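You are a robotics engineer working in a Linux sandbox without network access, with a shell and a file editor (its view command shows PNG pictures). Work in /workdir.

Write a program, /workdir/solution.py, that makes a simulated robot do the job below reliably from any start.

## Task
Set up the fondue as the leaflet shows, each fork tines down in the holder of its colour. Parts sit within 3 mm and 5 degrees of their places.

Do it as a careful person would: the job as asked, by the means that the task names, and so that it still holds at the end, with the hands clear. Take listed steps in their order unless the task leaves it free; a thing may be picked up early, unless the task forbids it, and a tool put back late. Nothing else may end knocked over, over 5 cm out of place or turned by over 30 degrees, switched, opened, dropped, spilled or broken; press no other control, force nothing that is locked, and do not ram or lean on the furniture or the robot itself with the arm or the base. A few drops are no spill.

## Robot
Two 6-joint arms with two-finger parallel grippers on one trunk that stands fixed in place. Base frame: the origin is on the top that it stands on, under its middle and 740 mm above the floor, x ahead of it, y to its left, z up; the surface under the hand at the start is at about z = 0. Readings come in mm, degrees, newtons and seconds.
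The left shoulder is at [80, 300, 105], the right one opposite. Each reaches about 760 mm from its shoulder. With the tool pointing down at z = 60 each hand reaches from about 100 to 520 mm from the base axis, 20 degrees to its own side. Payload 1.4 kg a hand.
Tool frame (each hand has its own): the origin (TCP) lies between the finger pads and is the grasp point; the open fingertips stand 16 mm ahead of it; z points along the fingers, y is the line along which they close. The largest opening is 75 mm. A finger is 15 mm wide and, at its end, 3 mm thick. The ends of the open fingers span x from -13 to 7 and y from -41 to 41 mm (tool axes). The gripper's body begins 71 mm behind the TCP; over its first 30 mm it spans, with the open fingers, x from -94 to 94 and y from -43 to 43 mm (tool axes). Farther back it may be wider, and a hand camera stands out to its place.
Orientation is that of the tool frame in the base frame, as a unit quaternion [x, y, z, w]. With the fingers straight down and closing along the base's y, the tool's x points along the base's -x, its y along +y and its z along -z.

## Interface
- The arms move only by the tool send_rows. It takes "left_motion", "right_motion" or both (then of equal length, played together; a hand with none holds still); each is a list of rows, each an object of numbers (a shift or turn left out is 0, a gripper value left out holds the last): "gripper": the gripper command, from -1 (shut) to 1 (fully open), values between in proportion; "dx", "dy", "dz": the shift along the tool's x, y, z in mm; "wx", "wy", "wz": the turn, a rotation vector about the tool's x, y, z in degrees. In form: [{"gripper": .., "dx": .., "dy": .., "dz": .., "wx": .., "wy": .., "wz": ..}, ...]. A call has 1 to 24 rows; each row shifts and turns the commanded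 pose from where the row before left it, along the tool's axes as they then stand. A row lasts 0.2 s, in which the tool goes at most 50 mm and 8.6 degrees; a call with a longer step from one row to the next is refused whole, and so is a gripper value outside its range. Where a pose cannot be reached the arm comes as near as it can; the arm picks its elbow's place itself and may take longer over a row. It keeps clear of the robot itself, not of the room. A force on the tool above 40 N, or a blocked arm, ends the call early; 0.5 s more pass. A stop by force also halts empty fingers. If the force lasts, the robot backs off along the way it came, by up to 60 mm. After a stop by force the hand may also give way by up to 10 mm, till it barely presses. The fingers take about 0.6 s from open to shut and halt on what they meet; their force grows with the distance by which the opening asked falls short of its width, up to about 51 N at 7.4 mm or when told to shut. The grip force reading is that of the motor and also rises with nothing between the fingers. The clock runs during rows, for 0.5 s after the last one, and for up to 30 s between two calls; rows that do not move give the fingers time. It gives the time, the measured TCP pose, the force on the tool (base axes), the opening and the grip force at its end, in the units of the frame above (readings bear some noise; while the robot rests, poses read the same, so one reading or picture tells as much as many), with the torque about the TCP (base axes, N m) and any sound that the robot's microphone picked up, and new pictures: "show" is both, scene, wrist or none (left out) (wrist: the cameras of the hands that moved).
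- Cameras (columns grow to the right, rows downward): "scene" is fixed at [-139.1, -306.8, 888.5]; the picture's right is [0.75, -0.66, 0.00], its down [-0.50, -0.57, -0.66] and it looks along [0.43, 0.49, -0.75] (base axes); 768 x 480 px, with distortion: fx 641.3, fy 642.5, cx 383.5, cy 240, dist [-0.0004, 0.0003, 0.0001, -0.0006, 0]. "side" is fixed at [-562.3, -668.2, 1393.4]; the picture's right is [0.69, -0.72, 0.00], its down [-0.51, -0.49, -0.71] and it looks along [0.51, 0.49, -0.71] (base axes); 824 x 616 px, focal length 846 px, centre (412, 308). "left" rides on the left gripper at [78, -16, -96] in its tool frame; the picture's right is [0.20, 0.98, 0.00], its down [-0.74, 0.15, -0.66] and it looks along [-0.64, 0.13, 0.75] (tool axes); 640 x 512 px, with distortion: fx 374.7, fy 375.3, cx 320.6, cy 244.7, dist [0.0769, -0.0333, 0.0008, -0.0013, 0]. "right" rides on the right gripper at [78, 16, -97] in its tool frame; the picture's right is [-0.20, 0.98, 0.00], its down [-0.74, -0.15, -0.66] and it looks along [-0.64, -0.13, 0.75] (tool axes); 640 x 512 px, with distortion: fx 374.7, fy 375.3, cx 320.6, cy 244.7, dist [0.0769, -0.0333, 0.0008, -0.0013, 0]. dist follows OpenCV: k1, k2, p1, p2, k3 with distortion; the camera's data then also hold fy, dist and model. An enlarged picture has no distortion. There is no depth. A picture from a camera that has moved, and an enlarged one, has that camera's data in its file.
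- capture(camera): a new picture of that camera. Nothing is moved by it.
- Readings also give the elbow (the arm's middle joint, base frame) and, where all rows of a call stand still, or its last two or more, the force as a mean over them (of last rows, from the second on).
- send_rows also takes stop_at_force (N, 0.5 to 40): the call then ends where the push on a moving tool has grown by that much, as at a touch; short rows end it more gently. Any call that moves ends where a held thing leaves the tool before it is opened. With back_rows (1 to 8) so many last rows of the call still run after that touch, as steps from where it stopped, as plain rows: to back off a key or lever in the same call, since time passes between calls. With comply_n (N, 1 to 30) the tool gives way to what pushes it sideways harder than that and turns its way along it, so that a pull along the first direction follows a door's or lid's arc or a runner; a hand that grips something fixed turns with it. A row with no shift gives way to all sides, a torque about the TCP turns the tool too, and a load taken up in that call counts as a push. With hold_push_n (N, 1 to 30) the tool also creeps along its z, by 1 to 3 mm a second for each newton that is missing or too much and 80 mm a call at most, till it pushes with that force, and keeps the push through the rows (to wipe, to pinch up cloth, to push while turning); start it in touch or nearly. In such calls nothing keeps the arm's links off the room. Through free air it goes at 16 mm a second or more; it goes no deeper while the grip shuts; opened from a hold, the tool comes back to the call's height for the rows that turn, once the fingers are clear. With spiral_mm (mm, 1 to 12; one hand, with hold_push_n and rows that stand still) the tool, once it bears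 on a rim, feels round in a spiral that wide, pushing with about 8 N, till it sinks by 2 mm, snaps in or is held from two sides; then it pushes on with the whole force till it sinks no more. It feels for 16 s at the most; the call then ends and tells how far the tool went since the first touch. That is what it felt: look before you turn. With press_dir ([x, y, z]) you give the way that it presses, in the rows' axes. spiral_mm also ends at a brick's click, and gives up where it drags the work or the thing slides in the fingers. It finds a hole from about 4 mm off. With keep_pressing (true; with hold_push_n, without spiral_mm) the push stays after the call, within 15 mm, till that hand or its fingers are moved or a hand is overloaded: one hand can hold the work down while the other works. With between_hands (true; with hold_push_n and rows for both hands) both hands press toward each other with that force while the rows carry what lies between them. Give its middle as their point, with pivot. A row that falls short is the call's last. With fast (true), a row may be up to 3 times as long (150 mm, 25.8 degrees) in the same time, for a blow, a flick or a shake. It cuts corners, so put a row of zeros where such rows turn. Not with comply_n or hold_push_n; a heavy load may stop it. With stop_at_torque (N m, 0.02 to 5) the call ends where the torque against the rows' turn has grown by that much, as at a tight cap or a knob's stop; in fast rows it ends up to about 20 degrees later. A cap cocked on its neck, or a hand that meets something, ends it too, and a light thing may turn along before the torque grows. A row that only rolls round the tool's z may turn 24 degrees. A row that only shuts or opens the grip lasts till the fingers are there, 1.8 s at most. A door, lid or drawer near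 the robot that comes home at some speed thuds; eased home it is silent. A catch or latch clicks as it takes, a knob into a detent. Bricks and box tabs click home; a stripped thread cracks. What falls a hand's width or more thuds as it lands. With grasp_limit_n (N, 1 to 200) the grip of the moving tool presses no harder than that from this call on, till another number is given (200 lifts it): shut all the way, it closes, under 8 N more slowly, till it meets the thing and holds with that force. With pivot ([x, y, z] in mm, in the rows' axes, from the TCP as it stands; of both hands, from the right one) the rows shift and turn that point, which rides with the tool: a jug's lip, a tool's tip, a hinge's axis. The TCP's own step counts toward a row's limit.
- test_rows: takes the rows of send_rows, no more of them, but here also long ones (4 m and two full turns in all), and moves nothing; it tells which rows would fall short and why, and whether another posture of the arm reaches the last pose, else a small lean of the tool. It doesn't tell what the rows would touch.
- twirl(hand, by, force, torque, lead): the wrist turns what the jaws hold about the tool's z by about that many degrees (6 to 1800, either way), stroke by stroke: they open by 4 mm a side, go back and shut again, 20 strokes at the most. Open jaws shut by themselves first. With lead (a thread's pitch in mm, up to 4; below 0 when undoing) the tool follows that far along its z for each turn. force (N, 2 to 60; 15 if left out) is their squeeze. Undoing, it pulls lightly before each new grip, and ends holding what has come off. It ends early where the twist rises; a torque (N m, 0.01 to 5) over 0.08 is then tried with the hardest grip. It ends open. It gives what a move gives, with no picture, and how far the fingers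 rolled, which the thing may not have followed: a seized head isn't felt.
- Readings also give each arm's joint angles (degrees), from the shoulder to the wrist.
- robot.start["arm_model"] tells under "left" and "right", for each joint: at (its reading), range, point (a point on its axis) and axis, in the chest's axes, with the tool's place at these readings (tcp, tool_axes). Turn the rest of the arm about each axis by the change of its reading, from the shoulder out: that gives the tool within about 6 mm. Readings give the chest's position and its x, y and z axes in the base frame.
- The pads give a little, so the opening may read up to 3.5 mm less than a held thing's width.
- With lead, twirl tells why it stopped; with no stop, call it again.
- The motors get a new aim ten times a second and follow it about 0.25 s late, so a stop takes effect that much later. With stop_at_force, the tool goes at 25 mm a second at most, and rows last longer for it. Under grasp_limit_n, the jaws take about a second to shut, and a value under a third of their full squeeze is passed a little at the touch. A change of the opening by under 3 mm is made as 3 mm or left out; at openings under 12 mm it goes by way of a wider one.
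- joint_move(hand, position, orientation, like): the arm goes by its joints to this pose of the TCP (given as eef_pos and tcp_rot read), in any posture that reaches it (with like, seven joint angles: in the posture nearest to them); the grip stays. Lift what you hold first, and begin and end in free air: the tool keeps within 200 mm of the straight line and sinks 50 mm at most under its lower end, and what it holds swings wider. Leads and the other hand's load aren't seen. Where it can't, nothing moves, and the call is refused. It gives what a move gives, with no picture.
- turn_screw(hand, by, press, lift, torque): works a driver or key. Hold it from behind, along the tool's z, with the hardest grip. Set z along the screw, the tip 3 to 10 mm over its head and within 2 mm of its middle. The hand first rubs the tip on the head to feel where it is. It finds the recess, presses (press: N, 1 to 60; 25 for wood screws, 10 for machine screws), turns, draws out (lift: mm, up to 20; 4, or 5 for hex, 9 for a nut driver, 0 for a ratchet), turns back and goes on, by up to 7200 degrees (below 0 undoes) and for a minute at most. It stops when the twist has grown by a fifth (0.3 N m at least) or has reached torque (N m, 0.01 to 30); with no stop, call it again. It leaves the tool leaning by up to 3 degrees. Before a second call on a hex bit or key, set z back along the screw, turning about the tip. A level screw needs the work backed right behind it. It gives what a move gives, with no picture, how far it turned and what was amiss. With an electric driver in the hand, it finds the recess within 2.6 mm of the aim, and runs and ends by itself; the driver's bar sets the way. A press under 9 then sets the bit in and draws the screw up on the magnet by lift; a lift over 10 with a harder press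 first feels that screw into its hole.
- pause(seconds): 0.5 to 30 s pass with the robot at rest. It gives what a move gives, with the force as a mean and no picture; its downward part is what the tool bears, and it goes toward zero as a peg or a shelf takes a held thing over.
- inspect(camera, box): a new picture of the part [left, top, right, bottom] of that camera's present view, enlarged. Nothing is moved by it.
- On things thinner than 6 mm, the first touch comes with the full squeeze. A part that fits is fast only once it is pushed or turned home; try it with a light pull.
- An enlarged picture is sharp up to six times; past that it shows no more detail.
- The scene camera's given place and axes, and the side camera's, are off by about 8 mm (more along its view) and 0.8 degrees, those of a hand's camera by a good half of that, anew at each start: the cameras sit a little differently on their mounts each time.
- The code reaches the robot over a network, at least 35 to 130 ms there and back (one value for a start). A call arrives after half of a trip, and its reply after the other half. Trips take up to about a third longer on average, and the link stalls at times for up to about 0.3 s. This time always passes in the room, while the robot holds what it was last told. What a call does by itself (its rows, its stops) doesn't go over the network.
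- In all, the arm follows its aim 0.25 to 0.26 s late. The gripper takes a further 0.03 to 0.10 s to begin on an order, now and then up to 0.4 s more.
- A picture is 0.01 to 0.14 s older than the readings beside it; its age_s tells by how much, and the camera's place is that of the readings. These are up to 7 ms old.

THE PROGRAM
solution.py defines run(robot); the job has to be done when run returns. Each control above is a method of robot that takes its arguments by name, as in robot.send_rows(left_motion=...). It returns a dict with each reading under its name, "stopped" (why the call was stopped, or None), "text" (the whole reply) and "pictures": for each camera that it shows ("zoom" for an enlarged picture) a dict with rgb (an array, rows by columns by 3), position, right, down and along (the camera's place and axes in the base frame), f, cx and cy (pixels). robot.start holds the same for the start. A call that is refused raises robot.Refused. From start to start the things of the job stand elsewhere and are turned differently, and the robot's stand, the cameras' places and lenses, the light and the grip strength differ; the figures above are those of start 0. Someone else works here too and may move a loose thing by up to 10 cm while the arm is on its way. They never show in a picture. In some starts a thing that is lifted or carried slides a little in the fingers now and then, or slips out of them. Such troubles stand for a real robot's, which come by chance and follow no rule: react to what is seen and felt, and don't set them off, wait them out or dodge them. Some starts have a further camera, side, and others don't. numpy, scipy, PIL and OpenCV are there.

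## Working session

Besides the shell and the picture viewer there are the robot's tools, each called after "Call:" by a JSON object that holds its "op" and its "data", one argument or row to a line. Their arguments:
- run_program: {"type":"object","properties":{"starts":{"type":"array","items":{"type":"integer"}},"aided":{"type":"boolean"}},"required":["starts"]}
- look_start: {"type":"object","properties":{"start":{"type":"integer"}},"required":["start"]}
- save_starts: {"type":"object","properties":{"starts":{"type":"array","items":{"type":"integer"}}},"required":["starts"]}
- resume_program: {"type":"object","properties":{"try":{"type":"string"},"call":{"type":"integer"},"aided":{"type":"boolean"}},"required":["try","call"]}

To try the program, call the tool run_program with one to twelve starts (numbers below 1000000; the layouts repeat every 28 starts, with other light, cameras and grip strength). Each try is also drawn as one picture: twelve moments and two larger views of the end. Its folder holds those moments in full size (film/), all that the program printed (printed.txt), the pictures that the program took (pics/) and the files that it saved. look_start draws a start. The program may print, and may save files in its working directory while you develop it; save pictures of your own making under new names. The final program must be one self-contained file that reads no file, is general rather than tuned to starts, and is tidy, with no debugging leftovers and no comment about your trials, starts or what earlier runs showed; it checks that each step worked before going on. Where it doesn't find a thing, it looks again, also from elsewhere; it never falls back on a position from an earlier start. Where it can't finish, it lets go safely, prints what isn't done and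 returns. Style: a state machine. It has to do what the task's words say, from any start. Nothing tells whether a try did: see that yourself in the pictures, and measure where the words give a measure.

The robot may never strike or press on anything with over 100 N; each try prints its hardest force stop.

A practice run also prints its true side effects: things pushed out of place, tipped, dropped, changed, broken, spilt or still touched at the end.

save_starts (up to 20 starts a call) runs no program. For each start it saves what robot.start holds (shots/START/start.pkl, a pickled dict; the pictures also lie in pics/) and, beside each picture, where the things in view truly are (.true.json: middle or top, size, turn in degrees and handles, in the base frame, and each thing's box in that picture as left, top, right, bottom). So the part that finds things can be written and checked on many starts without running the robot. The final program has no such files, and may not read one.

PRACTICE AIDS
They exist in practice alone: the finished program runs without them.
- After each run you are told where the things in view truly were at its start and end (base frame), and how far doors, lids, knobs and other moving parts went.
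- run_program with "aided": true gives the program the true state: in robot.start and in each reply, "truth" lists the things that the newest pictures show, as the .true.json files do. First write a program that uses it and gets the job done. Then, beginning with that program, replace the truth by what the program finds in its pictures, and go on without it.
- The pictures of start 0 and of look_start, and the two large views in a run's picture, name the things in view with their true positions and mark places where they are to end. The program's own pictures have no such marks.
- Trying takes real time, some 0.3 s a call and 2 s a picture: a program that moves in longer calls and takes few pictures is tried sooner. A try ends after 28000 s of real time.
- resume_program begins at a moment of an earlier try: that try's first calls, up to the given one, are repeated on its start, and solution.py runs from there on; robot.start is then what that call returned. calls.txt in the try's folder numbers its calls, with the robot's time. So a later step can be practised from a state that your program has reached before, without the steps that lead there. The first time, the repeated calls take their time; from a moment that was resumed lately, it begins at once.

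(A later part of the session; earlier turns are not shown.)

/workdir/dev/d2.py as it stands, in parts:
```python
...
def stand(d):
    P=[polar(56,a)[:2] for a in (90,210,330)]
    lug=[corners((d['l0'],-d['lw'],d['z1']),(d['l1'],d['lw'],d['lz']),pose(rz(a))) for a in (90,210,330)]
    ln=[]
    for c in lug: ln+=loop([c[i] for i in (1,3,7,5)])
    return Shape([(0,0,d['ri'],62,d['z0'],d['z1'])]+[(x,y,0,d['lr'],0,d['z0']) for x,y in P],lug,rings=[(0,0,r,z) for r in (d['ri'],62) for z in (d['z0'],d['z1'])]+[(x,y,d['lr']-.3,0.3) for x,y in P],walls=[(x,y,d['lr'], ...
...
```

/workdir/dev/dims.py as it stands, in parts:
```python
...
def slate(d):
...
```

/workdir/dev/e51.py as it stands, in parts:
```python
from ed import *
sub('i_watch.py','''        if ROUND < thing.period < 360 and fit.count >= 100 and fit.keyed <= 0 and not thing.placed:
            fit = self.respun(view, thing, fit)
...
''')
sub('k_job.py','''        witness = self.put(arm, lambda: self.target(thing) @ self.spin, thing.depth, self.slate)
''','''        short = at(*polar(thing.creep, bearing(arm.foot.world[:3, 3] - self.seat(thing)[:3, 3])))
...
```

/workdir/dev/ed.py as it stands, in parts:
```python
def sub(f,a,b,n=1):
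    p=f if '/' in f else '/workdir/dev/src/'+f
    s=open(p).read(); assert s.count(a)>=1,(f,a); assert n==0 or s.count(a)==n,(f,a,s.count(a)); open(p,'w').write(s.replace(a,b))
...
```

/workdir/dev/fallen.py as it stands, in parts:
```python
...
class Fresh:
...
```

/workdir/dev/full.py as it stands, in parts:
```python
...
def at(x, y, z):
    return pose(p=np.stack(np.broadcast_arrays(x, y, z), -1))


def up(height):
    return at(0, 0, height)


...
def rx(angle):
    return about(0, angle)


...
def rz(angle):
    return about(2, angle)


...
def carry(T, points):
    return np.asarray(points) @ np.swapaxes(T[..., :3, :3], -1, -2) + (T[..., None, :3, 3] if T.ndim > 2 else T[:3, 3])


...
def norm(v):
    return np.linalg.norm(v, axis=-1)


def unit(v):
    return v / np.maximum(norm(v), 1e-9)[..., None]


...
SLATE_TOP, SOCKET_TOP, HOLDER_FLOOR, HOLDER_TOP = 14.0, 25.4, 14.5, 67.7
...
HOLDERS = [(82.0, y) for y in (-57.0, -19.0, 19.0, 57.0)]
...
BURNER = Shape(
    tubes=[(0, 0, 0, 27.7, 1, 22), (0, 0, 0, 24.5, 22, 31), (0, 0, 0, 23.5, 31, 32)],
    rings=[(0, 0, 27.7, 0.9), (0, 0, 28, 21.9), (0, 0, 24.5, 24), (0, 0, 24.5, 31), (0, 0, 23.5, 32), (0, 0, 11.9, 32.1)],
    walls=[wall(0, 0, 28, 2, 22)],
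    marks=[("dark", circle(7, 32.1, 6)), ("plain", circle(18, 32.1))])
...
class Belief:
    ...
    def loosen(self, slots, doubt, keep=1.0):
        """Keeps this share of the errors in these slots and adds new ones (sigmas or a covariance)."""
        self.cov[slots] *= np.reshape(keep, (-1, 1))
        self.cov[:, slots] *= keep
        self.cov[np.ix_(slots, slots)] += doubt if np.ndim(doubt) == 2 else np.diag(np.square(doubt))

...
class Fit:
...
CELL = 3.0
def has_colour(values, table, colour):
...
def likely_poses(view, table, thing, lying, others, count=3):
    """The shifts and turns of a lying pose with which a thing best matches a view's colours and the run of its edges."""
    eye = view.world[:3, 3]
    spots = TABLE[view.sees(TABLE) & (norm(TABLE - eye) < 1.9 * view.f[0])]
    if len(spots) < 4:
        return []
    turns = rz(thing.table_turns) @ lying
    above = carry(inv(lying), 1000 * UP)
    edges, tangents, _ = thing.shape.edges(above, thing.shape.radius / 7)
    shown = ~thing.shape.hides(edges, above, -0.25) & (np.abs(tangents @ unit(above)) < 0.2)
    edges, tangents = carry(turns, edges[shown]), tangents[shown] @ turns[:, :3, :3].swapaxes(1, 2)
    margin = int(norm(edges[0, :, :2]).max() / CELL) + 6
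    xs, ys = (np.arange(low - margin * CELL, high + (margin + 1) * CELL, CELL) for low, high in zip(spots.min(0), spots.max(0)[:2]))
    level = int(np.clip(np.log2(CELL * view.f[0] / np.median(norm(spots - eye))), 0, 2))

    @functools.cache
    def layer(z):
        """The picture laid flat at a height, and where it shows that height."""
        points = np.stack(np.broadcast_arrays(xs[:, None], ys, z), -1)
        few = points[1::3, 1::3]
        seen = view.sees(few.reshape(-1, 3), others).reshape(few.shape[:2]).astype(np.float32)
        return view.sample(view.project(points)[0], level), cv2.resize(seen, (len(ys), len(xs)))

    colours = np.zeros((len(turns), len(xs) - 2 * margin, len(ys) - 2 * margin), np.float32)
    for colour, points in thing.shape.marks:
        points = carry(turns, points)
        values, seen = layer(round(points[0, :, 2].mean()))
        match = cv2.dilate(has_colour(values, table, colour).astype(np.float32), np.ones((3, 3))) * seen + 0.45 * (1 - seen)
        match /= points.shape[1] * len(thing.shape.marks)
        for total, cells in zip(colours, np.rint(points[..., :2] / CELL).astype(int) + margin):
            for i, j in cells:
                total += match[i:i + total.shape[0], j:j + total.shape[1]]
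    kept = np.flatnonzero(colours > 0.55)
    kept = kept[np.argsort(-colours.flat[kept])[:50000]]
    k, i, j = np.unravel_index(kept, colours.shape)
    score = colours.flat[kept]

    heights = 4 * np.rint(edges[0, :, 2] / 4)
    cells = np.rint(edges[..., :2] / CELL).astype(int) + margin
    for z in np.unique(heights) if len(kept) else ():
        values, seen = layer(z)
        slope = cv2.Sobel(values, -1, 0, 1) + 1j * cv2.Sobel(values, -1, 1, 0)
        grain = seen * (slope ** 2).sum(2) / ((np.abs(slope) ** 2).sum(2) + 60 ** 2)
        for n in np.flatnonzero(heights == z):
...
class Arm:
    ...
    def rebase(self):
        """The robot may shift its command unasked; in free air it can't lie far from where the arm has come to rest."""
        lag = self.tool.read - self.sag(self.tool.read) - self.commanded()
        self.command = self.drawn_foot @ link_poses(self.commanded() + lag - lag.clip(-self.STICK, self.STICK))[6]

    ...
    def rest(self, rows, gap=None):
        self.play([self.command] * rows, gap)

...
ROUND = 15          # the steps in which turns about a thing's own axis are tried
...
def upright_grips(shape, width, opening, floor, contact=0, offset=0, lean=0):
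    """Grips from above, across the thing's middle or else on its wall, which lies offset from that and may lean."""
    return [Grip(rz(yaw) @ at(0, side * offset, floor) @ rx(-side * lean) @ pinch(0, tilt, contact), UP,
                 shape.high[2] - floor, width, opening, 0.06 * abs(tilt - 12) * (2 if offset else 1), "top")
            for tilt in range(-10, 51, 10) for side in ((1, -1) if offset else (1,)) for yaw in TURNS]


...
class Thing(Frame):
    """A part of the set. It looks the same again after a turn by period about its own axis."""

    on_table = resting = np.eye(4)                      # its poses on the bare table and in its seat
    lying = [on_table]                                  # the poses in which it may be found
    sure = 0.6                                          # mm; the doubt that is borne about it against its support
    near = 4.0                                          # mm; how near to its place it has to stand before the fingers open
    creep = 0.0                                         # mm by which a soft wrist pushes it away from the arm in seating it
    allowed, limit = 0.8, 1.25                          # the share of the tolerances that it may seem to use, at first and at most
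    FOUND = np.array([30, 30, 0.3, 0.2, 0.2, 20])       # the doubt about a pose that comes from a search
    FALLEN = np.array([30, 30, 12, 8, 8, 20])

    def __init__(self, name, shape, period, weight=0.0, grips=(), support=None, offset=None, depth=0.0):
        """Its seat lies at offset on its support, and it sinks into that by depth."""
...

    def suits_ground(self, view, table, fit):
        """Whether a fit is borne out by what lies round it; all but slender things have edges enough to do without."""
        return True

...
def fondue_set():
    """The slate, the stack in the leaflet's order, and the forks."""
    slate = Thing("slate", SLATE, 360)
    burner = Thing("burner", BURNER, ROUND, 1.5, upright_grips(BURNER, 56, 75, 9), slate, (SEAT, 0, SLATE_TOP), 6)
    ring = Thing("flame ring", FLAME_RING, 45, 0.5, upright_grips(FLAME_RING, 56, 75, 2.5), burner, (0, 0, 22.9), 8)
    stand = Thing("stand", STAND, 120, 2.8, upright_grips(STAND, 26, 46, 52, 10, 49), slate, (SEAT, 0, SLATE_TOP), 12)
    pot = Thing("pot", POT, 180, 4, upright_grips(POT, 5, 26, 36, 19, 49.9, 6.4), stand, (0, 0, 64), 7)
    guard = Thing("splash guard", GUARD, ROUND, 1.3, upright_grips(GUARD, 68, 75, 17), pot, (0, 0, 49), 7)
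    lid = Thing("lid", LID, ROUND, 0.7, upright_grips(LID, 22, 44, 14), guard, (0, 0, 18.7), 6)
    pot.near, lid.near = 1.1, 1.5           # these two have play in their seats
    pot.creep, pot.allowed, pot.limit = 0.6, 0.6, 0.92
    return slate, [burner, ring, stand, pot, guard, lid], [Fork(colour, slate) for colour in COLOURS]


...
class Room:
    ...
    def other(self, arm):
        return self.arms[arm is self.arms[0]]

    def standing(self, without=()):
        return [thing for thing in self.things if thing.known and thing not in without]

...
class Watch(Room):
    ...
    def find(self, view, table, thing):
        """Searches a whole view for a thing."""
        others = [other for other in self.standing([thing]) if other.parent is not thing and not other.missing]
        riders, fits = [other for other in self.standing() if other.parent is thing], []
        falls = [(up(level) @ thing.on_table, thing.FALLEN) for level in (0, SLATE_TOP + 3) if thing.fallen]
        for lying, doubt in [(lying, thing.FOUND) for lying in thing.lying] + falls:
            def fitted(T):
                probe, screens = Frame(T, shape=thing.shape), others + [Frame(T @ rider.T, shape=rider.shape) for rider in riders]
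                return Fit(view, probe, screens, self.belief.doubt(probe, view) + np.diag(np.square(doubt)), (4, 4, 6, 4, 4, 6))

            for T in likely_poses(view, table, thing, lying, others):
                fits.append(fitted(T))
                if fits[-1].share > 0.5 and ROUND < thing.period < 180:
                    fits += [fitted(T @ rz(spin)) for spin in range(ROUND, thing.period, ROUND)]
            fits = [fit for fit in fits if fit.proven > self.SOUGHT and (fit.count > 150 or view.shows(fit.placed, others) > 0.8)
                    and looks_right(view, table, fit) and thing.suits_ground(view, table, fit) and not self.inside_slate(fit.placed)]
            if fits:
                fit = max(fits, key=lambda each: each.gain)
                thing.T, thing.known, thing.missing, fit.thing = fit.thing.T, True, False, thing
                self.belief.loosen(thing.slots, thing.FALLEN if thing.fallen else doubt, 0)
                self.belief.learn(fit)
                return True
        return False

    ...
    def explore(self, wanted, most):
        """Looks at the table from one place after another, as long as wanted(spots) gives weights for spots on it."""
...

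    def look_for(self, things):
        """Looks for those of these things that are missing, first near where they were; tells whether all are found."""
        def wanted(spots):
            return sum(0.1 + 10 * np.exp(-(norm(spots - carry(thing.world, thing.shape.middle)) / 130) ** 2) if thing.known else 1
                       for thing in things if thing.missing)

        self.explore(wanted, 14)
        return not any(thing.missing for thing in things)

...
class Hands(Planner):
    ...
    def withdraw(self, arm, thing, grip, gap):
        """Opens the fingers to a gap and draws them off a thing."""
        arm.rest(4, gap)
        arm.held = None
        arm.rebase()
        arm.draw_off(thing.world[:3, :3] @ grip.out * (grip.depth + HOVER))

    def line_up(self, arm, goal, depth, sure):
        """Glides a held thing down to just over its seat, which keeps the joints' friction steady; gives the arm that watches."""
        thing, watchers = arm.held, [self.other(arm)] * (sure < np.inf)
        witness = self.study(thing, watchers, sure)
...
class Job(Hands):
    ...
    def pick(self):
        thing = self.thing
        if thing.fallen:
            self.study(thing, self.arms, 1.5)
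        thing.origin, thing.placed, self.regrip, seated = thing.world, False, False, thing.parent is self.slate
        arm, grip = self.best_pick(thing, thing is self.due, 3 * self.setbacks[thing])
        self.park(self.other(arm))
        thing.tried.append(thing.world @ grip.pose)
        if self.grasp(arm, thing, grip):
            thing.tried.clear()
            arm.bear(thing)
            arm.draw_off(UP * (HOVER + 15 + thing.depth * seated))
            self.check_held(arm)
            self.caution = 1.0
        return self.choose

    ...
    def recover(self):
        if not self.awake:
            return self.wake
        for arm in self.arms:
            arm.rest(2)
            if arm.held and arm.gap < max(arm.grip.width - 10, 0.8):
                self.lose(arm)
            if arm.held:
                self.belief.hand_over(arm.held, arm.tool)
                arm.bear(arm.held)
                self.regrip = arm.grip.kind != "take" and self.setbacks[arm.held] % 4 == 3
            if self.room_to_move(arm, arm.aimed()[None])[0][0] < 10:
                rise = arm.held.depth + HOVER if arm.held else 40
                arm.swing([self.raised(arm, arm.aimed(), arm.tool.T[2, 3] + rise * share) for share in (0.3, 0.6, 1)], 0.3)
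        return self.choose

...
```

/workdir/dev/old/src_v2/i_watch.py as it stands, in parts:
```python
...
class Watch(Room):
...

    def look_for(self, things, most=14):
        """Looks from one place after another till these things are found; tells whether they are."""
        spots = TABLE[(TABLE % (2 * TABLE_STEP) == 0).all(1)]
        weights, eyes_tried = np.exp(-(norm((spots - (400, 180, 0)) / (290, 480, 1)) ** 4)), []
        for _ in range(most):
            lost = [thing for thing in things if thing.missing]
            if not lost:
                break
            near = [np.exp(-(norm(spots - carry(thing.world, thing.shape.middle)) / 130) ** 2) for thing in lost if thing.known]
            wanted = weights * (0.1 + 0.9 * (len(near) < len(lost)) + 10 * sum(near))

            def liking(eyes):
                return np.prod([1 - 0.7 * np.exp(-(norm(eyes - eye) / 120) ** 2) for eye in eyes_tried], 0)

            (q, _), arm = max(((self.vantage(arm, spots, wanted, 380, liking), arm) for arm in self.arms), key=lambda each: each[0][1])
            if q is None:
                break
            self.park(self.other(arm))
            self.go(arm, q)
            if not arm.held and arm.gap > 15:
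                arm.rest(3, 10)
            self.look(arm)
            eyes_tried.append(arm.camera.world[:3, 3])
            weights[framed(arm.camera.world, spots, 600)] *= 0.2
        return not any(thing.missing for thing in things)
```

```bash
cd /workdir/dev; sed -n 27,97p src/b_shapes.py; grep -n "table_turns" -r src; sed -n 1,200p src/d_see.py
```

```text
SLATE = Shape(
    tubes=[(SEAT, 0, 29.5, 32.5, SLATE_TOP, 18.8), *[(x, y, 0, 8.4, SLATE_TOP, SOCKET_TOP) for x, y in SOCKETS],
           *[(x, y, 0, r, z, HOLDER_TOP) for x, y in HOLDERS for r, z in ((8.9, SLATE_TOP), (10.3, 56.7))]],
    hulls=[box((-104.5, -79.5, 0.7), (104.5, 79.5, 12.8))],
    rings=[(SEAT, 0, 30, 19.2), (SEAT, 0, 29, SLATE_TOP), (SEAT, 0, 32.8, SLATE_TOP),
           *[(x, y, 8.7, z) for x, y in SOCKETS for z in (SLATE_TOP, SOCKET_TOP)],
           *[(x, y, 10.4, z) for x, y in HOLDERS for z in (56.4, HOLDER_TOP)]],
    walls=[*[wall(x, y, 8.7, SLATE_TOP, SOCKET_TOP) for x, y in SOCKETS],
           *[wall(x, y, *sizes) for x, y in HOLDERS for sizes in ((8.9, SLATE_TOP, 56), (10.4, 57, HOLDER_TOP))]],
    lines=outline(104.85, 79.85, 12.8) + outline(104.85, 79.85, 0.5),
    marks=[("dark", np.column_stack(grid([-95, -45, -5, 45], [-70, -15, 15, 70], [SLATE_TOP]))),
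           ("brass", np.vstack([circle(6.5, SOCKET_TOP, 4) + (x, y, 0) for x, y in SOCKETS])),
           ("painted", np.vstack([circle(8, HOLDER_TOP, 4) + (x, y, 0) for x, y in HOLDERS]))])

BURNER = Shape(
    tubes=[(0, 0, 0, 27.7, 1, 22), (0, 0, 0, 24.5, 22, 31), (0, 0, 0, 23.5, 31, 32)],
    rings=[(0, 0, 27.7, 0.9), (0, 0, 28, 21.9), (0, 0, 24.5, 24), (0, 0, 24.5, 31), (0, 0, 23.5, 32), (0, 0, 11.9, 32.1)],
    walls=[wall(0, 0, 28, 2, 22)],
    marks=[("dark", circle(7, 32.1, 6)), ("plain", circle(18, 32.1))])

FLAME_RING = Shape(
    tubes=[(0, 0, 13.5, 27.6, 8, 10.8), (0, 0, 25, 27.8, 0.3, 9)],
    rings=[(0, 0, 28, 0), (0, 0, 27.8, 10.8), (0, 0, 13.4, 10.8), *[(x, y, 2.5, 10.9) for x, y, _ in circle(21, 0, 8)]],
    walls=[wall(0, 0, 27.9, 0, 9)],
    marks=[("brass", circle(21, 11.1, 8, 22.5)), ("not brass", np.vstack([circle(6, 11.1, 4), circle(38, 11.1)]))])

STAND = Shape(
    tubes=[(0, 0, 36, 61.7, 59.6, 63.7), *[(x, y, 0, 3.6, 0.9, 60) for x, y in LEGS]],
    hulls=[box((50.5, -5.5, 63.7), (59, 5.5, 70), rz(a)) for a in LEG_ANGLES],
    rings=[*[(0, 0, r, z) for r in (36, 61.7) for z in (59.5, 63.7)], *[(x, y, 3.4, 0.8) for x, y in LEGS]],
    walls=[wall(x, y, 3.7, 1, 59.5) for x, y in LEGS],
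    marks=[("dark", circle(46, 64.1))])

POT = Shape(
    tubes=[*[(0, 0, 45.1 + 0.107 * (z + 7), 47.2 + 0.107 * z, max(z, 1), min(z + 7, 55.7)) for z in range(0, 56, 7)],
           (0, 0, 0, 45, 1, 4)],
    hulls=[box((-14.4, 51, 42), (14.4, 69.2, 46.6), rz(a)) for a in (0, 180)],
    rings=[(0, 0, 53.75, 55.7), (0, 0, 50.8, 55.7), (0, 0, 47.8, 2.2)],
    walls=[(0, 0, 47.9, 2, 53.65, 55.7)],
    lines=[carry(rz(a) @ up(z), ends) for a in (0, 180) for z in (41.8, 46.7)
           for ends in ([(-12, 69.3, 0), (12, 69.3, 0)], *[[(x, 54, 0), (x, 67, 0)] for x in (-14.5, 14.5)])],
    marks=[("cream", circle(32, 56.1)), ("red", circle(52.2, 56.1)), ("red", np.column_stack(grid([-8, 8], [-62, 62], [48])))])

GUARD = Shape(
    tubes=[(0, 0, 31.8, 34, 14, 24), (0, 0, 45, 56, 6.9, 8.9), (0, 0, 40, 47, 9, 11.5), (0, 0, 34, 40, 11.5, 14),
           (0, 0, 47, 49, 0.5, 7)],
    rings=[(0, 0, 56, 6.8), (0, 0, 56, 8.9), (0, 0, 34, 16), (0, 0, 33.9, 24), (0, 0, 31.9, 24), (0, 0, 31.8, 14)],
    walls=[wall(0, 0, 34, 16, 24)],
    marks=[("plain", circle(46, 12.5))])

LID = Shape(
    tubes=[(0, 0, 0, 35.8, 5.2, 8.3), (0, 0, 0, 18, 8, 11.1), (0, 0, 0, 4.8, 11, 19.5), (0, 0, 0, 10.6, 19.3, 27.8),
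           (0, 0, 0, 30, 0.5, 5.5)],
    rings=[(0, 0, 35.8, 5.1), (0, 0, 35.9, 8.2), (0, 0, 10.8, 19.3), (0, 0, 10.5, 28)],
    walls=[wall(0, 0, 10.8, 19.3, 27.6), wall(0, 0, 4.8, 12.6, 19.3)],
    marks=[("red", circle(27, 10)), ("dark", circle(5, 28.5, 4))])


def fork_shape(colour):
    """A fork stands on its tines."""
    return Shape(
        tubes=[(0, 0, 0, 5.8, 98, 155), (0, 0, 0, 1.6, 2, 98)],
        rings=[(0, 0, 5.9, 98.4), (0, 0, 5, 156.3)],
        walls=[wall(0, 0, 6, 99, 154), wall(0, 0, 1.7, 23, 94), (0, 0, 3, 94, 5.7, 98)],
        marks=[(colour, np.column_stack(grid([0], [0], np.linspace(103, 151, 6)))),
               ("not " + colour, np.column_stack(grid([-15, 15], [0], [80, 110, 125, 140, 170])))],
        blur=0.45)


# ---------------------------------------------------------------- the robot

src/e_find.py:40:    turns = rz(thing.table_turns) @ lying
src/g_things.py:50:        self.table_turns = np.arange(0, period, 4) if period > ROUND else np.zeros(1)
src/g_things.py:83:        self.table_turns = np.arange(0, 360, 4)
# ---------------------------------------------------------------- pictures, and fitting shapes to their edges

def camera_pose(picture):
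    return tidy(pose(np.c_[picture["right"], picture["down"], picture["along"]], picture["position"]))


def in_sight(points, eye, things):
    """Which points none of these things hides from eye."""
    seen = np.ones(len(points), bool)
    for thing in things:
        T = thing.world
        rays, middle = points[seen] - eye, carry(T, thing.shape.middle) - eye
        share = np.clip(rays @ middle / (rays * rays).sum(1), 0, 1)
        passing = norm(rays * share[:, None] - middle) < thing.shape.radius + 5
        if passing.any():
            passing[passing] = thing.shape.hides(carry(inv(T), rays[passing] + eye), carry(inv(T), eye), thing.grow)
            seen[seen] = ~passing
    return seen


class View(Frame):
    """A picture, taken by a camera's frame among the robot's parts that block its sight."""

    FINEST = 3.0            # pixels for each mm, beyond which enlarging shows more than the shapes hold

    def __init__(self, picture, camera, blockers):
        super().__init__(parent=camera)
        eye = self.world[:3, 3]
        self.blockers = [b for b in blockers if b.shape.distance(carry(inv(b.world), [eye]))[0] > 5]
        self.rgb = picture["rgb"]
        self.f = np.array([picture["f"], picture.get("fy", picture["f"])])
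        self.centre = np.array([picture["cx"], picture["cy"]]) - 0.5
        self.dist = picture.get("dist", np.zeros(5))
        self.size = np.array(self.rgb.shape[1::-1])

    def glare(self):
        """Where the picture is blown out, so that no edge can show."""
        return cv2.erode(cv2.blur(self.rgb, (3, 3)).min(2), np.ones((5, 5))) > 245

    @property
    def dazzled(self):
        return self.glare.mean() > 0.15

    def levels(self):
        levels = [cv2.GaussianBlur(np.sqrt(self.rgb.astype(np.float32) + 4) * 16, (0, 0), 0.7)]
        for _ in range(3):
            levels.append(cv2.pyrDown(levels[-1]))
        return levels

    def narrow(self, points):
        """Narrows the view to the part that shows these points, if that is small enough to be worth it, and gives that part."""
        pixels, depth = self.project(points[self.sees(points)])
        if len(pixels) < 5:
            return None
        fineness = self.f[0] / np.median(depth)
        share = max(*(np.ptp(pixels, axis=0) + 24 * fineness) / self.size, fineness / self.FINEST, 1 / 6)
        if share > 0.75:
            return None
        corner = ((pixels.min(0) + pixels.max(0) - share * self.size) / 2).clip(0, (1 - share) * self.size)
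        self.f, self.centre = self.f / share, (self.centre - corner) / share
        return np.r_[corner, corner + share * self.size].astype(int).tolist()

    def project(self, points):
        """Pixels and depths of points in the room."""
        local = carry(inv(self.world), points)
        depth = local[..., 2]
        a, b = (np.clip(local[..., i] / np.maximum(depth, 1), -1.2, 1.2) for i in (0, 1))
        k1, k2, p1, p2, _ = self.dist
        r = a * a + b * b
        gain = 1 + k1 * r + k2 * r * r
        bent = np.stack([a * gain + 2 * p1 * a * b + p2 * (r + 2 * a * a), b * gain + 2 * p2 * a * b + p1 * (r + 2 * b * b)], -1)
        return bent * self.f + self.centre, depth

    def sees(self, points, things=()):
        """Which points lie in the picture, hidden neither by the robot nor by these things."""
        pixels, depth = self.project(points)
        seen = (depth > 20) & (pixels > 3).all(-1) & (pixels < self.size - 4).all(-1)
        seen[seen] = in_sight(points[seen], self.world[:3, 3], [*self.blockers, *things])
        return seen

    def shows(self, thing, others):
        """The share of a thing's edges that lies in the picture with nothing else before it."""
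        points = thing.shape.edges(carry(inv(thing.world), self.world[:3, 3]), 4)[0]
        return self.sees(carry(thing.world, points), others).mean()

    def sample(self, pixels, level=0):
        flat = (pixels.reshape(-1, pixels.shape[-2], 2) / 2 ** level).astype(np.float32)
        values = cv2.remap(self.levels[level], flat, None, cv2.INTER_LINEAR, borderMode=cv2.BORDER_REPLICATE)
        return values.reshape(*pixels.shape[:-1], 3)

    def colours(self, points, things=()):
        """The colours of those of the points that can be seen."""
        points = points[self.sees(points, things)]
        return self.sample(self.project(points)[0][None])[0] if len(points) else np.zeros((0, 3))


class Trace:
    """The visible edge points of a thing in a view."""

    POINT_SHARE = 0.2       # neighbouring edge points err alike, so each counts for only so much
    BLUR = 0.8              # pixels by which a point may lie off its edge
    STRETCH_ERROR = 0.2     # mm and pixels by which a stretch of edge may be off as a whole

    def __init__(self, view, thing, others, spacing=6):
        T, eye = thing.world, view.world[:3, 3]
        scale = norm(carry(T, thing.shape.middle) - eye) / view.f[0]
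        points, tangents, stretches = thing.shape.edges(carry(inv(T), eye), max(spacing * scale, 1.0))
        points, tangents = carry(T, points), tangents @ T[:3, :3].T
        broadside = norm(np.cross(unit(points - eye), tangents))        # the share of its length that an edge shows
        keep = view.sees(points, others) & (broadside > 0.173)
        self.view, self.points, self.stretches, self.broadside = view, points[keep], stretches[keep], broadside[keep]
        self.blur = np.hypot(self.BLUR, thing.shape.blur / scale)
        self.pixels, self.depths = view.project(self.points)
        self.along = unit(view.project(self.points + 0.1 * tangents[keep])[0] - self.pixels)
        self.normal = self.along[:, ::-1] * (1, -1)
        pull = ((view.project(self.points + 0.1 * np.eye(3)[:, None])[0] - self.pixels) * self.normal).sum(2).T / 0.1
        self.slopes = np.c_[pull, np.cross(self.points - T[:3, 3], pull) * RAD]     # pixels for each mm and degree

    def search(self, reach, count=5):
        """Offsets and strengths of the clearest picture edges within reach across each point."""
        level = int(np.clip(np.ceil(np.log2(reach / 20)), 0, 3))
        step = 2 ** level
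        across = np.arange(-int(reach / step) - 2, int(reach / step) + 3) * step
        along = np.array([-2.5, -1.25, 0, 1.25, 2.5]) * min(step, 2)
        spots = (self.pixels[:, None, None] + along[:, None, None] * self.along[:, None, None]
                 + across[:, None] * self.normal[:, None, None])
        values = self.view.sample(spots, level)
        rise = norm(((values[:, :, 2:] - values[:, :, :-2]) / 2).mean(1))
        sideways = norm(values[:, -1, 1:-1] - values[:, 0, 1:-1]) / (along[-1] - along[0]) * step
        left, mid, right = rise[:, :-2], rise[:, 1:-1], rise[:, 2:]
        peak = (mid > left) & (mid >= right) & (sideways[:, 1:-1] < 0.7 * mid)
        offset = across[2:-2] + step * 0.5 * (right - left) / np.maximum(2 * mid - left - right, 1e-6)
        above = np.maximum(mid - np.clip(2.2 * np.percentile(rise, 25), 1.0, 4.0), 0)
        strength = peak * above / (above + 4)
        best = np.argsort(-strength, 1)[:, :count]
        return np.take_along_axis(offset, best, 1), np.take_along_axis(strength, best, 1), step

    def evidence(self, weights, pulls):
        """The information about the thing's pose, and the pull on it, from those of its points."""
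        J, members = self.slopes, self.stretches == np.unique(self.stretches)[:, None]
        slack = members @ (1 + (self.view.f[0] / self.depths) ** 2) / members.sum(1) * self.STRETCH_ERROR ** 2
        sums = members @ (J * weights[:, None])
        absorbed = sums.T / (members @ weights + 1 / slack)
        return (J.T * weights) @ J - absorbed @ sums, pulls @ J - absorbed @ (members @ pulls)

    def promise(self):
        """The information that a picture may be expected to give."""
        weights = np.full(len(self.points), 0.6 * self.POINT_SHARE / self.blur ** 2)
        return self.evidence(weights, 0 * weights)[0]


class Fit:
    """The step (with a prior covariance, sought over spread) that lays a thing's edges on those in a view."""

    STRAY = 0.08            # the weight of the chance that a point has no edge in the picture

    def __init__(self, view, thing, others, prior, spread=None, starts=24):
        self.view, self.thing, self.others = view, thing, others
        self.firmness, self.information = np.linalg.inv(prior + 1e-6 * np.eye(6)), np.zeros((6, 6))
        self.step, self.gain, self.count = np.zeros(6), 0.0, 0
        self.keyed = 0.0                    # how many more than by chance match, of those that would move if the thing spun
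        self.share = self.proven = 0.0      # the share of the edge points that match: of those clear of glare, and of all
        spread = prior if spread is None else np.linalg.inv(self.firmness + np.diag(np.power(spread, -2.0)))
        for _ in range(6):
            reach = self.improve(spread, starts)
            if reach <= 5:
                break
            spread, starts = spread / 9 + (reach > 12) * self.cov * 8 / 9, max(1, starts // 3)
        if reach:
            self.improve(self.cov, 1)

    @property
    def cov(self):
        return np.linalg.inv(self.firmness + self.information)

    @property
    def placed(self):
        return Frame(changed(self.thing.world, self.step), shape=self.thing.shape)

    def improve(self, spread, starts):
        placed = self.placed
        trace = Trace(self.view, placed, [placed, *self.others])
        legible = ~self.view.glare[tuple(np.rint(trace.pixels).astype(int).T[::-1])]
        self.count = legible.sum()
        if self.count < 8:
            self.share = self.proven = 0.0
            return 0
        J = trace.slopes
        reach = np.clip(2.5 * np.percentile(np.sqrt(((J @ spread) * J).sum(1)), 80), 4, 150)
        offsets, strengths, fine = trace.search(reach)
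        steps = np.random.default_rng(0).normal(size=(starts, 6)) @ np.linalg.cholesky(spread + 1e-9 * np.eye(6)).T
        steps[0] = 0
        squares = (J[:, :, None] * J[:, None, :]).reshape(len(J), -1)
        for width in np.r_[np.geomspace(max(reach / 4, fine), trace.blur * fine, 8), [trace.blur * fine] * 3]:
            miss = (offsets - (steps @ J.T)[:, :, None]) / width
            match = strengths * np.exp(-0.5 * np.minimum(miss * miss, 60))
            total = match.sum(2) + self.STRAY
            weight = trace.POINT_SHARE * match / total[:, :, None] / width ** 2
```

```bash
cd /workdir/dev; grep -n "LEG_ANGLES =\|^LEGS" src/b_shapes.py; python - <<'E'
from ed import sub
sub('e_find.py','''    turns = rz(thing.table_turns) @ lying
''','''    period = thing.period if lying[2, 2] > 0.9 else 360
    turns = rz(np.arange(0, period, 4 if period > ROUND else ROUND)) @ lying
''')
sub('e_find.py','(np.abs(tangents @ unit(above)) < 0.2)','(np.abs(tangents @ unit(above)) < 0.5)')
sub('e_find.py','''    colours = np.zeros((len(turns), len(xs) - 2 * margin, len(ys) - 2 * margin), np.float32)
    for colour, points in thing.shape.marks:
        points = carry(turns, points)
        values, seen = layer(round(points[0, :, 2].mean()))
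        match = cv2.dilate(has_colour(values, table, colour).astype(np.float32), np.ones((3, 3))) * seen + 0.45 * (1 - seen)
        match /= points.shape[1] * len(thing.shape.marks)
        for total, cells in zip(colours, np.rint(points[..., :2] / CELL).astype(int) + margin):
            for i, j in cells:
                total += match[i:i + total.shape[0], j:j + total.shape[1]]
''','''    colours = np.zeros((len(turns), len(xs) - 2 * margin, len(ys) - 2 * margin), np.float32)
    for colour, points in thing.shape.marks:
        points = carry(turns, points)
        middle = points[0, :, 2].mean()
        heights = np.rint(middle + 16 * np.rint((points[0, :, 2] - middle) / 16))
        for z in np.unique(heights):
            values, seen = layer(z)
            match = cv2.dilate(has_colour(values, table, colour).astype(np.float32), np.ones((3, 3))) * seen + 0.45 * (1 - seen)
            match /= points.shape[1] * len(thing.shape.marks)
            for total, cells in zip(colours, np.rint(points[:, heights == z, :2] / CELL).astype(int) + margin):
                for i, j in cells:
                    total += match[i:i + total.shape[0], j:j + total.shape[1]]
''')
sub('g_things.py','''        self.table_turns = np.arange(0, period, 4) if period > ROUND else np.zeros(1)
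''','')
sub('g_things.py','''        self.table_turns = np.arange(0, 360, 4)
''','')
sub('g_things.py','''    lying = [on_table]                                  # the poses in which it may be found
''','''    lying, tipped = [on_table], []                      # the poses in which it is laid out, and those into which it may tip
''')
sub('g_things.py','''    def suits_ground(self, view, table, fit):
        """Whether a fit is borne''','''    def lyings(self):
        """The poses in which it may be found now, each with the doubt about it."""
        falls = [up(level) @ self.on_table for level in (0, SLATE_TOP + 3) if self.fallen] + self.tipped * self.known
        return [(T, self.FOUND) for T in self.lying] + [(T, self.FALLEN) for T in falls]

    def suits_ground(self, view, table, fit):
        """Whether a fit is borne''')
sub('g_things.py','upright_grips(BURNER, 56, 75, 9)','upright_grips(BURNER, 56, 75, 11)')
sub('g_things.py','''    pot.near, lid.near''','''    stand.tipped = [rx(63) @ at(0, 32, 0)]  # on two legs and its rim
    pot.near, lid.near''')
sub('i_watch.py','''        falls = [(up(level) @ thing.on_table, thing.FALLEN) for level in (0, SLATE_TOP + 3) if thing.fallen]
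        for lying, doubt in [(lying, thing.FOUND) for lying in thing.lying] + falls:
''','''        for lying, doubt in thing.lyings():
''')
sub('i_watch.py','''    def look_for(self, things):''','''    def look_for(self, things, most=14):''')
sub('i_watch.py','self.explore(wanted, 14)','self.explore(wanted, most)')
sub('k_job.py','''        arm.rest(4, gap)
        arm.held = None
        arm.rebase()
''','''        arm.held = None
        try:
            arm.rest(4, gap)
        except Stopped:         # a jolt as they let go halts the fingers
            arm.rest(4, gap)
        arm.rebase()
''')
sub('k_job.py','''            arm.rest(2)
            if arm.held and arm.gap <''','''            arm.rest(3, 0 if arm.held else None)
            if arm.held and arm.gap <''')
sub('k_job.py','''        thing = self.thing
        if thing.fallen:
''','''        thing = self.thing
        self.look_for([other for other in self.standing() if other.parent is None], 3)
        if thing.fallen:
''')
E
python build.py; awk 'length>140' full.py; grep -n "table_turns" *.py | cut -c1-100 | head -5
cat > tipped.py <<'E'
"""Practice only: takes the burner as seated and the stand as last seen where it stood; ends once the stand is seated."""
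import wrap as W
from wrap import *
from fallen import Fresh
class Ex(Dev):
    def survey(s):
        s.slate.T=at(366,216,0)@rz(-17); s.slate.known=True; s.slate.missing=False; s.belief.loosen(s.slate.slots,np.array([5,5,.3,.2,.2,1.]),0)
        for f,h in zip(s.forks,HOLDERS): f.offset=(*h,HOLDER_FLOOR)
        t=s.stack[0]; t.parent=s.slate; t.T=at(*t.place); t.known=t.placed=True; t.missing=False
        s.belief.loosen(t.slots,np.array([.7,.7,.3,.3,.3,2]),0)
        t=s.stack[2]; t.T=at(537,427,0)@rz(-70); t.known=True; t.missing=False; s.belief.loosen(t.slots,np.array([3,3,.3,.3,.3,2]),0)
        s.explore(lambda spots:np.exp(-(norm(spots-(340,200,0))/200)**2),1)
        for t in [*s.stack[3:],*s.forks]: t.placed=True
        return super().survey()
    survey.__name__='survey'
    def review(s): return s.finish
def run(robot): W.run(Fresh(robot),Ex)
E
cat > ../solution.py <<'E'
import sys
sys.path.insert(0,"/workdir/dev")
from tipped import run
E
tail -2 ../runs/037_start446/calls.txt
```

```text
22:LEG_ANGLES = (90, 210, 330)
23:LEGS = circle(56, 0, 3, LEG_ANGLES[0])[:, :2]
e50.py:42:sub('g_things.py','''        self.table_turns = np.arange(0, period, 4) if period > ROUND 
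e50.py:44:        self.table_turns = np.arange(0, period, 4) if period > ROUND else np.zeros(1)
e51.py:16:sub('g_things.py','''        self.table_turns = np.arange(0, period, 4) if period > ROUND 
e51.py:18:        self.table_turns = np.arange(0, period, 4) if period > ROUND else np.zeros(1)
155 252.8 s send_rows
156 253.8 s send_rows
```

Call:
{"op": "resume_program", "data": {
  "try": "037_start446",
  "call": 156,
  "aided": true
}}

```text
start 446: the program ran to its end; ended at 464 s after 137 calls; force stops 1, the hardest at 40 N; side effects: none; picture: runs/041_start446/film.png
truly, at the start (base frame, mm): fondue slate middle [366.0, 216.0, 34.0], turned -17.0 degrees; blue fondue fork middle [453.0, -2.0, 15.0], turned -4.0 degrees; yellow fondue fork middle [381.0, 3.0, 15.0], turned -4.0 degrees; green fondue fork middle [489.0, -5.0, 15.0], turned -4.0 degrees; white fondue fork middle [417.0, 0.0, 15.0], turned -4.0 degrees; fondue burner middle [386.0, 521.0, 16.0], turned 20.0 degrees; flame ring middle [396.0, 413.0, 6.0], turned 66.0 degrees; pot stand middle [537.0, 427.0, 36.0], turned -70.0 degrees; fondue pot middle [598.0, -54.0, 28.0], turned -89.0 degrees; splash guard middle [504.0, -191.0, 12.0], turned -94.0 degrees; fondue lid middle [240.0, -29.0, 15.0], turned -137.0 degrees; new cone middle [288.0, -286.0, 17.0], turned -90.0 degrees; crank nut middle [236.0, -406.0, 125.0], turned -90.0 degrees; bridge bar middle [236.0, -406.0, 93.0], turned -90.0 degrees; leaflet middle [448.0, -496.0, 133.0], turned -110.0 degrees; coffee mill middle [236.0, -406.0, 63.0], turned -90.0 degrees
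truly, at the end (base frame, mm): fondue slate middle [366.0, 216.0, 34.0], turned -17.0 degrees; blue fondue fork middle [453.0, -2.0, 15.0], turned -4.0 degrees; yellow fondue fork middle [381.0, 3.0, 15.0], turned -4.0 degrees; green fondue fork middle [489.0, -5.0, 15.0], turned -4.0 degrees; white fondue fork middle [417.0, 0.0, 15.0], turned -4.0 degrees; fondue burner middle [342.0, 224.0, 30.0], turned -44.0 degrees; flame ring middle [343.0, 224.0, 43.0], turned 118.0 degrees; pot stand middle [342.0, 224.0, 50.0], turned -17.0 degrees; fondue pot middle [598.0, -54.0, 28.0], turned -89.0 degrees; splash guard middle [504.0, -191.0, 12.0], turned -94.0 degrees; fondue lid middle [240.0, -29.0, 15.0], turned -137.0 degrees; crank nut middle [236.0, -406.0, 125.0], turned -90.0 degrees; mill crank middle [196.0, -406.0, 121.0], turned -180.0 degrees; bridge bar middle [236.0, -406.0, 93.0], turned -90.0 degrees; coffee mill middle [236.0, -406.0, 63.0], turned -90.0 degrees; new cone middle [288.0, -286.0, 17.0], turned -90.0 degrees
The fondue is set up.
```

```bash
cd /workdir; cp runs/037_start444/solution.py solution.py; grep -v "   app\|leaflet" runs/041_start446/log.txt | cut -c1-210 | head -70
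```

```text
   0     0 WAKE 
  24   280   look l gap 9.4 !slate 231/0.77 MISSING; !burne 37/0.92; lid 59/0.97 found
  24   280 SURVEY 
  28   296   look r gap 10.1 slate 120/1.00 found; pot 132/0.82 found; blue  49/0.92 found; yello 39/0.97 found; green 49/0.80 found; serr [-1.4  2.8  0. ]
  33   311   look l gap 9.4 slate 104/0.93; !burne 34/0.03; flame 126/1.00 found; serr [-0.5 -0.1  0.1]
  36   317   look l gap 9.4 slate 95/0.98; splas 140/0.93 found; white 50/0.86 found; serr [-1.9 -0.8  0.1]
  36   317 PICK flame ring
  36   317  grasp left flame ring top tilt 40 at [384.8 415.9  19.2] q [ 29.4   5.8 128.4  19.8  31.3  45.9]
  41   331   look l gap 75.1 slate 160/0.88; flame 215/0.97 [ 0.5 -0.2  0.8  0.4  0.4  0.1]; err [-0.2 -1.9 -0.7] tilt 0.1/0; serr [-0.1 -1.9  0.1]
  45   335   look l gap 75.1 slate 100/0.90; flame 228/0.90 [-0.2  0.3 -0.2 -0.1  0.1  0.1]; err [-0.3 -1.8 -0.7] tilt 0.2/0; serr [-0.1 -1.7  0.1]
  48   337   look l gap 75.1 slate 83/0.86; flame 232/0.87 [ 0.   0.4 -0.1  0.1 -0.   0.1]; err [-0.4 -1.8 -0.7] tilt 0.2/0; serr [-0.2 -1.7  0.1]
  50   340  grasped True gap 55.1
  51   342    moved pot stand [481.0, 442.0, 44.0] -> [485.0, 441.0, 44.0] tilt 63 yaw 30.0
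  53   343   look l gap 55.1 slate 145/0.91; flame 210/0.93 [0.3 0.5 0.4 0.  0.2 0.3]; err [-1.1 -0.9 -0.3] tilt 0.7/1; serr [ 0.2 -1.7  0.1]
  53   343 PLACE flame ring
  53   343  put left flame ring at [342.3 221.7  37. ] q [-29.1  -9.5 133.8  32.1 -31.7 -49.1]
  57   353   look l gap 55.1 slate 419/0.83; flame 208/0.88 [ 0.4  0.1 -0.1 -0.1 -0.1 -0. ]; err [ 0.8 -2.7  0.1] tilt 0.6/1; serr [ 0.3 -2.4  0. ]; vg 0.75
  57   353   outlook r 0.48
  61   364   look r gap 10.1 z2.1 d279 e35 slate 339/0.94; flame 86/0.94 [-0.9 -0.3  0.1 -0.   0.1  0.1]; err [ 0.7 -1.5 -0.5] tilt 0.6/1; serr [ 0.2 -2.   0.1]; vg 0.48
  66   368   look r gap 10.1 z2.0 d287 e37 slate 361/0.92; flame 71/0.99 [-0.2  0.2 -0.2  0.1 -0.2  0. ]; err [-0.1 -1.9 -0.7] tilt 0.4/0; serr [ 0.2 -1.9  0.1]; vg 0.56
  67   368   look l gap 55.1 slate 471/0.81; flame 210/0.88 [ 0.1  0.  -0.  -0.1  0.  -0. ]; err [-0.  -2.5 -0.3] tilt 0.2/0; serr [ 0.2 -2.   0.1]; vg 0.31
  74   375   look r gap 10.1 z2.0 d287 e37 slate 363/0.92; flame 74/0.96 [-0.1 -0.  -0.3  0.1 -0.2 -0. ]; err [-0.3 -1.2 -0.3] tilt 0.3/1; serr [ 0.2 -1.9  0.1]; vg 0.51
  75   375   look l gap 55.1 slate 475/0.82; flame 212/0.86 [ 0.1  0.   0.  -0.1  0.1 -0.1]; err [-0.2 -1.7 -0.1] tilt 0.4/1; serr [ 0.2 -1.9  0.1]; vg 0.28
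  82   380   look r gap 10.1 z2.1 d295 e39 slate 352/0.91; flame 47/0.94 [-0.1  0.3  0.2  0.1 -0.   0. ]; err [-0.5 -2.2  0.1] tilt 0.2/0; serr [ 0.2 -1.9  0.1]; vg 0.57
  83   380   look l gap 55.1 slate 487/0.83; flame 210/0.86 [-0.   0.  -0.  -0.1  0.2  0. ]; err [-0.5 -2.   0. ] tilt 0.0/0; serr [ 0.2 -1.9  0.1]; vg 0.62
  84   382  release: off goal [ 0.2  0.2 -0.4 -0.  -0.   0.2] TRUE [0.7 0.9 0.7] tilt 0
  88   386   look r gap 10.1 z2.1 d296 e39 slate 387/0.92; flame 101/0.98 [ 0.4  0.7 -0.7 -0.6 -0.3 -0.4]; err [-0.1 -1.2 -0.5] tilt 0.6/0; serr [ 0.2 -1.9  0.1]; vg 0.94
  89   386   look l gap 68.0 slate 474/0.82; flame 203/0.95 [ 0.2 -0.6  0.4  0.2  0.7  0.2]; err [-0.  -1.7 -0.2] tilt 0.5/0; serr [ 0.2 -1.9  0.1]; vg 0.37
  89   386 CHECK flame ring
  89   386  MISFIT flame ring 0.59 [ 0.7  0.4 -1.6  0.   0.5 90.1] abs [0.4 0.8 0.4] TRUE [0.7 0.9 0.7] tilt 0
  89   386  MISFIT flame ring 0.59 [ 0.7  0.4 -1.6  0.   0.5 90.1] abs [0.4 0.8 0.4] TRUE [0.7 0.9 0.7] tilt 0
  89   386 PICK stand
  91   396  grasp left stand top tilt 63 at [445.  402.5  68. ] q [ 30.2   6.4 131.5  -6.8  43.9  15.3]
  96   410   look l gap 46.1 !slate 13/0.77; stand 293/0.89 [ 0.4 -0.3  0.3  0.2  0.   0. ]; err [ 0.7 -2.9 -0.1] tilt 62.6/63
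 101   414   look l gap 46.1 stand 316/0.93 [-0.2  0.3 -0.2 -0.1 -0.1 -0. ]; err [ 0.6 -2.8 -0.1] tilt 62.7/63
 105   417   look l gap 46.1 stand 315/0.90 [ 0.1 -0.4 -0.2 -0.  -0.  -0. ]; err [ 0.6 -2.8 -0.2] tilt 62.7/63
 107   420  grasped True gap 24.5
 110   423   look l gap 24.5 stand 265/0.89 [ 0.9 -1.5  0.8  0.9 -0.6 -1.4]; err [-0.7 -2.7 -1.7] tilt 64.0/64
 110   423 PLACE stand
 110   423  put left stand at [342.4 221.6  14.1] q [-26.2  13.6 100.3  67.2  -0.5   4. ]
 116   445   look l gap 24.3 slate 180/0.83; !burne 23/0.48; stand 263/0.83 [-0.2  0.1 -0.1  0.2  0.1 -0.4]; err [-0.1 -2.5 -0.9] tilt 0.5/1; serr [ 0.1 -1.8  0.1]; vg 0.43
 121   449   look l gap 24.3 slate 209/0.88; !burne 31/0.52; stand 263/0.87 [-0.  -0.1  0.  -0.   0.  -0. ]; err [ 0.1 -2.5 -0.3] tilt 0.3/0; serr [ 0.1 -1.7  0. ]; vg 0.37
 128   454   look l gap 24.3 slate 215/0.93; !burne 60/0.53; stand 251/0.85 [ 0.  -0.  -0.1  0.  -0.  -0. ]; err [ 0.1 -2.2 -1.1] tilt 0.1/0; serr [ 0.1 -1.7  0. ]; vg 0.39
 129   456  release: off goal [-0.1  0.1 -0.1  0.  -0.  -0.1] TRUE [-0.3  0.6  1. ] tilt 0
 133   460   look l gap 38.3 slate 248/0.88; !burne 49/0.57; stand 283/0.89 [-0.4  0.3 -0.  -0.2 -0.2  0.4]; err [ 0.  -2.  -1.1] tilt 0.2/0; serr [ 0.1 -1.7  0. ]; vg 0.46
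 133   460 CHECK stand
 133   460  MISFIT stand 0.07 [  -0.1    0.1   -0.1   -0.    -0.2 -119.7] abs [-0.1  0.  -0.1] TRUE [-0.3  0.6  1. ] tilt 0
 133   460  MISFIT stand 0.07 [  -0.1    0.1   -0.1   -0.    -0.2 -119.7] abs [-0.1  0.  -0.1] TRUE [-0.3  0.6  1. ] tilt 0
 133   460 FINISH stand
```

View /workdir/runs/041_start446/film.png

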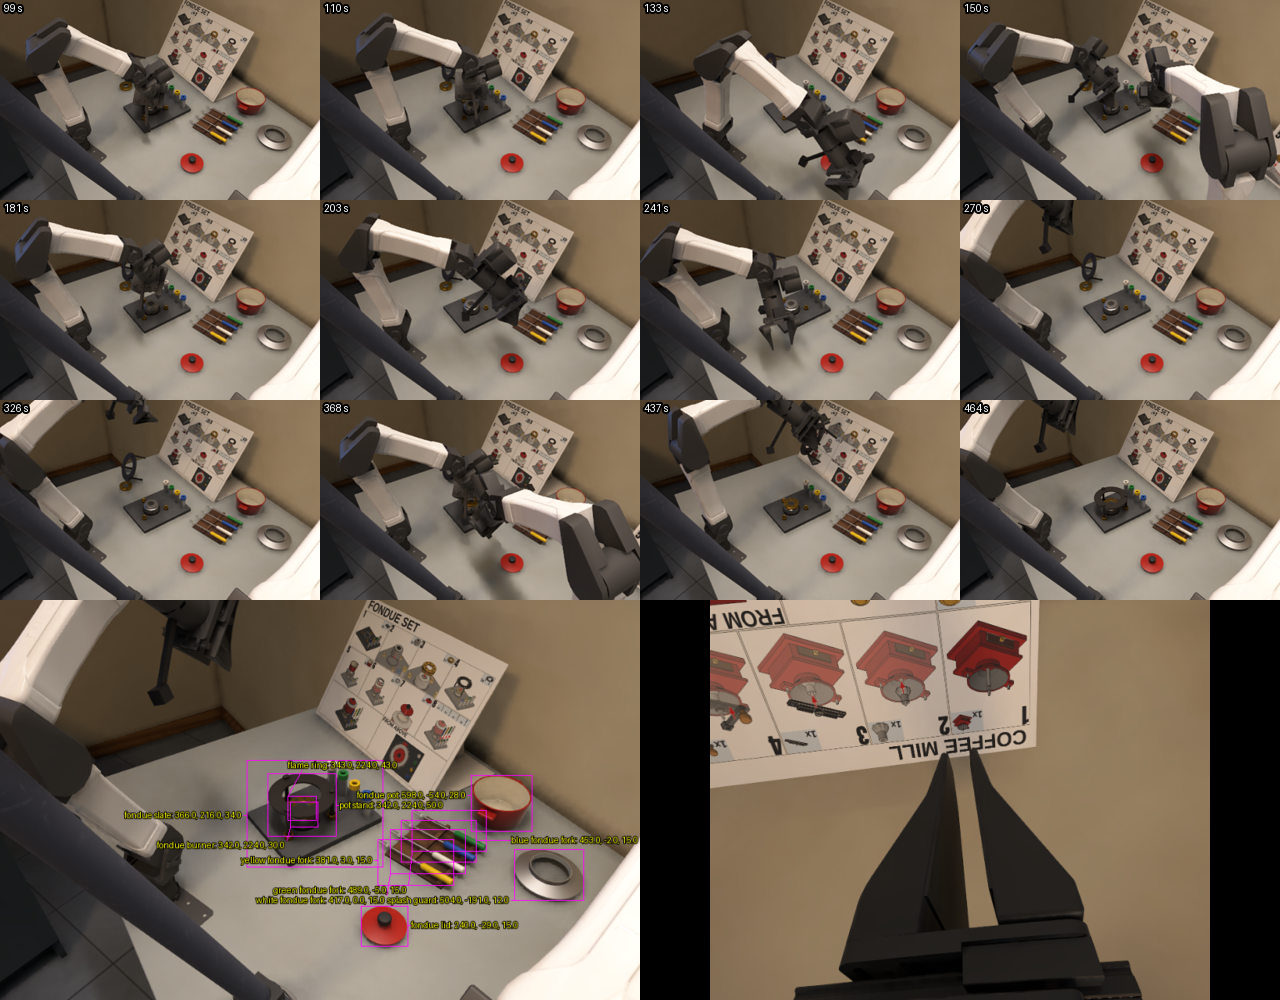

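```bash
cd /workdir/dev; cat meas.py; head -8 m031.py | cut -c1-260
```

```text
import numpy as np
def show(D):
    for s,((x,y,a),F,S,ys,yp) in D.items():
        c,n=np.cos(np.radians(a)),np.sin(np.radians(a)); R=np.array([[c,n],[-n,c]])
        f=(np.array(F)-(x,y))@R.T-[(82,v) for v in(-57,-19,19,57)]; st=(np.array(S)-(x,y))@R.T-(-25,0)
        print(s,'forks',np.linalg.norm(f,axis=1).round(1),'stack',np.linalg.norm(st,axis=1).round(1),'turn stand/pot',(ys-a+60)%120-60,(yp-a+90)%180-90)
from meas import show
show({432:((330,236,-107),[(254,170),(291,160),(326,148),(363,137)],[(337,260)]*3+[(337,258),(337,258),(337,259)],-107,-107),
433:((393,214,-89),[(341,128),(378,128),(416,134),(452,129)],[(393,238),(393,237),(393,238),(393,239),(394,239),(394,239)],-89,-89),
434:((397,227,-90),[(342,142),(381,142),(418,142),(454,141)],[(396,252),(396,252),(397,252),(398,251),(398,251),(397,251)],150,-89),
435:((447,227,-90),[(388,142),(427,141),(466,141),(504,141)],[(447,252)]*6,-90,91),
436:((447,227,-90),[(387,141),(427,142),(466,141),(502,142)],[(447,252)]*2+[(446,252)]*4,-90,-90),
437:((421,215,-100),[(353,141),(390,134),(427,127),(464,120)],[(426,239),(426,239),(426,240),(425,239),(425,239),(426,240)],-100,80),
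438:((340,247,81),[(412,322),(370,329),(332,327),(295,324)],[(336,223),(337,222),(337,222)]+[(338,222)]*3,-38,-97),
```

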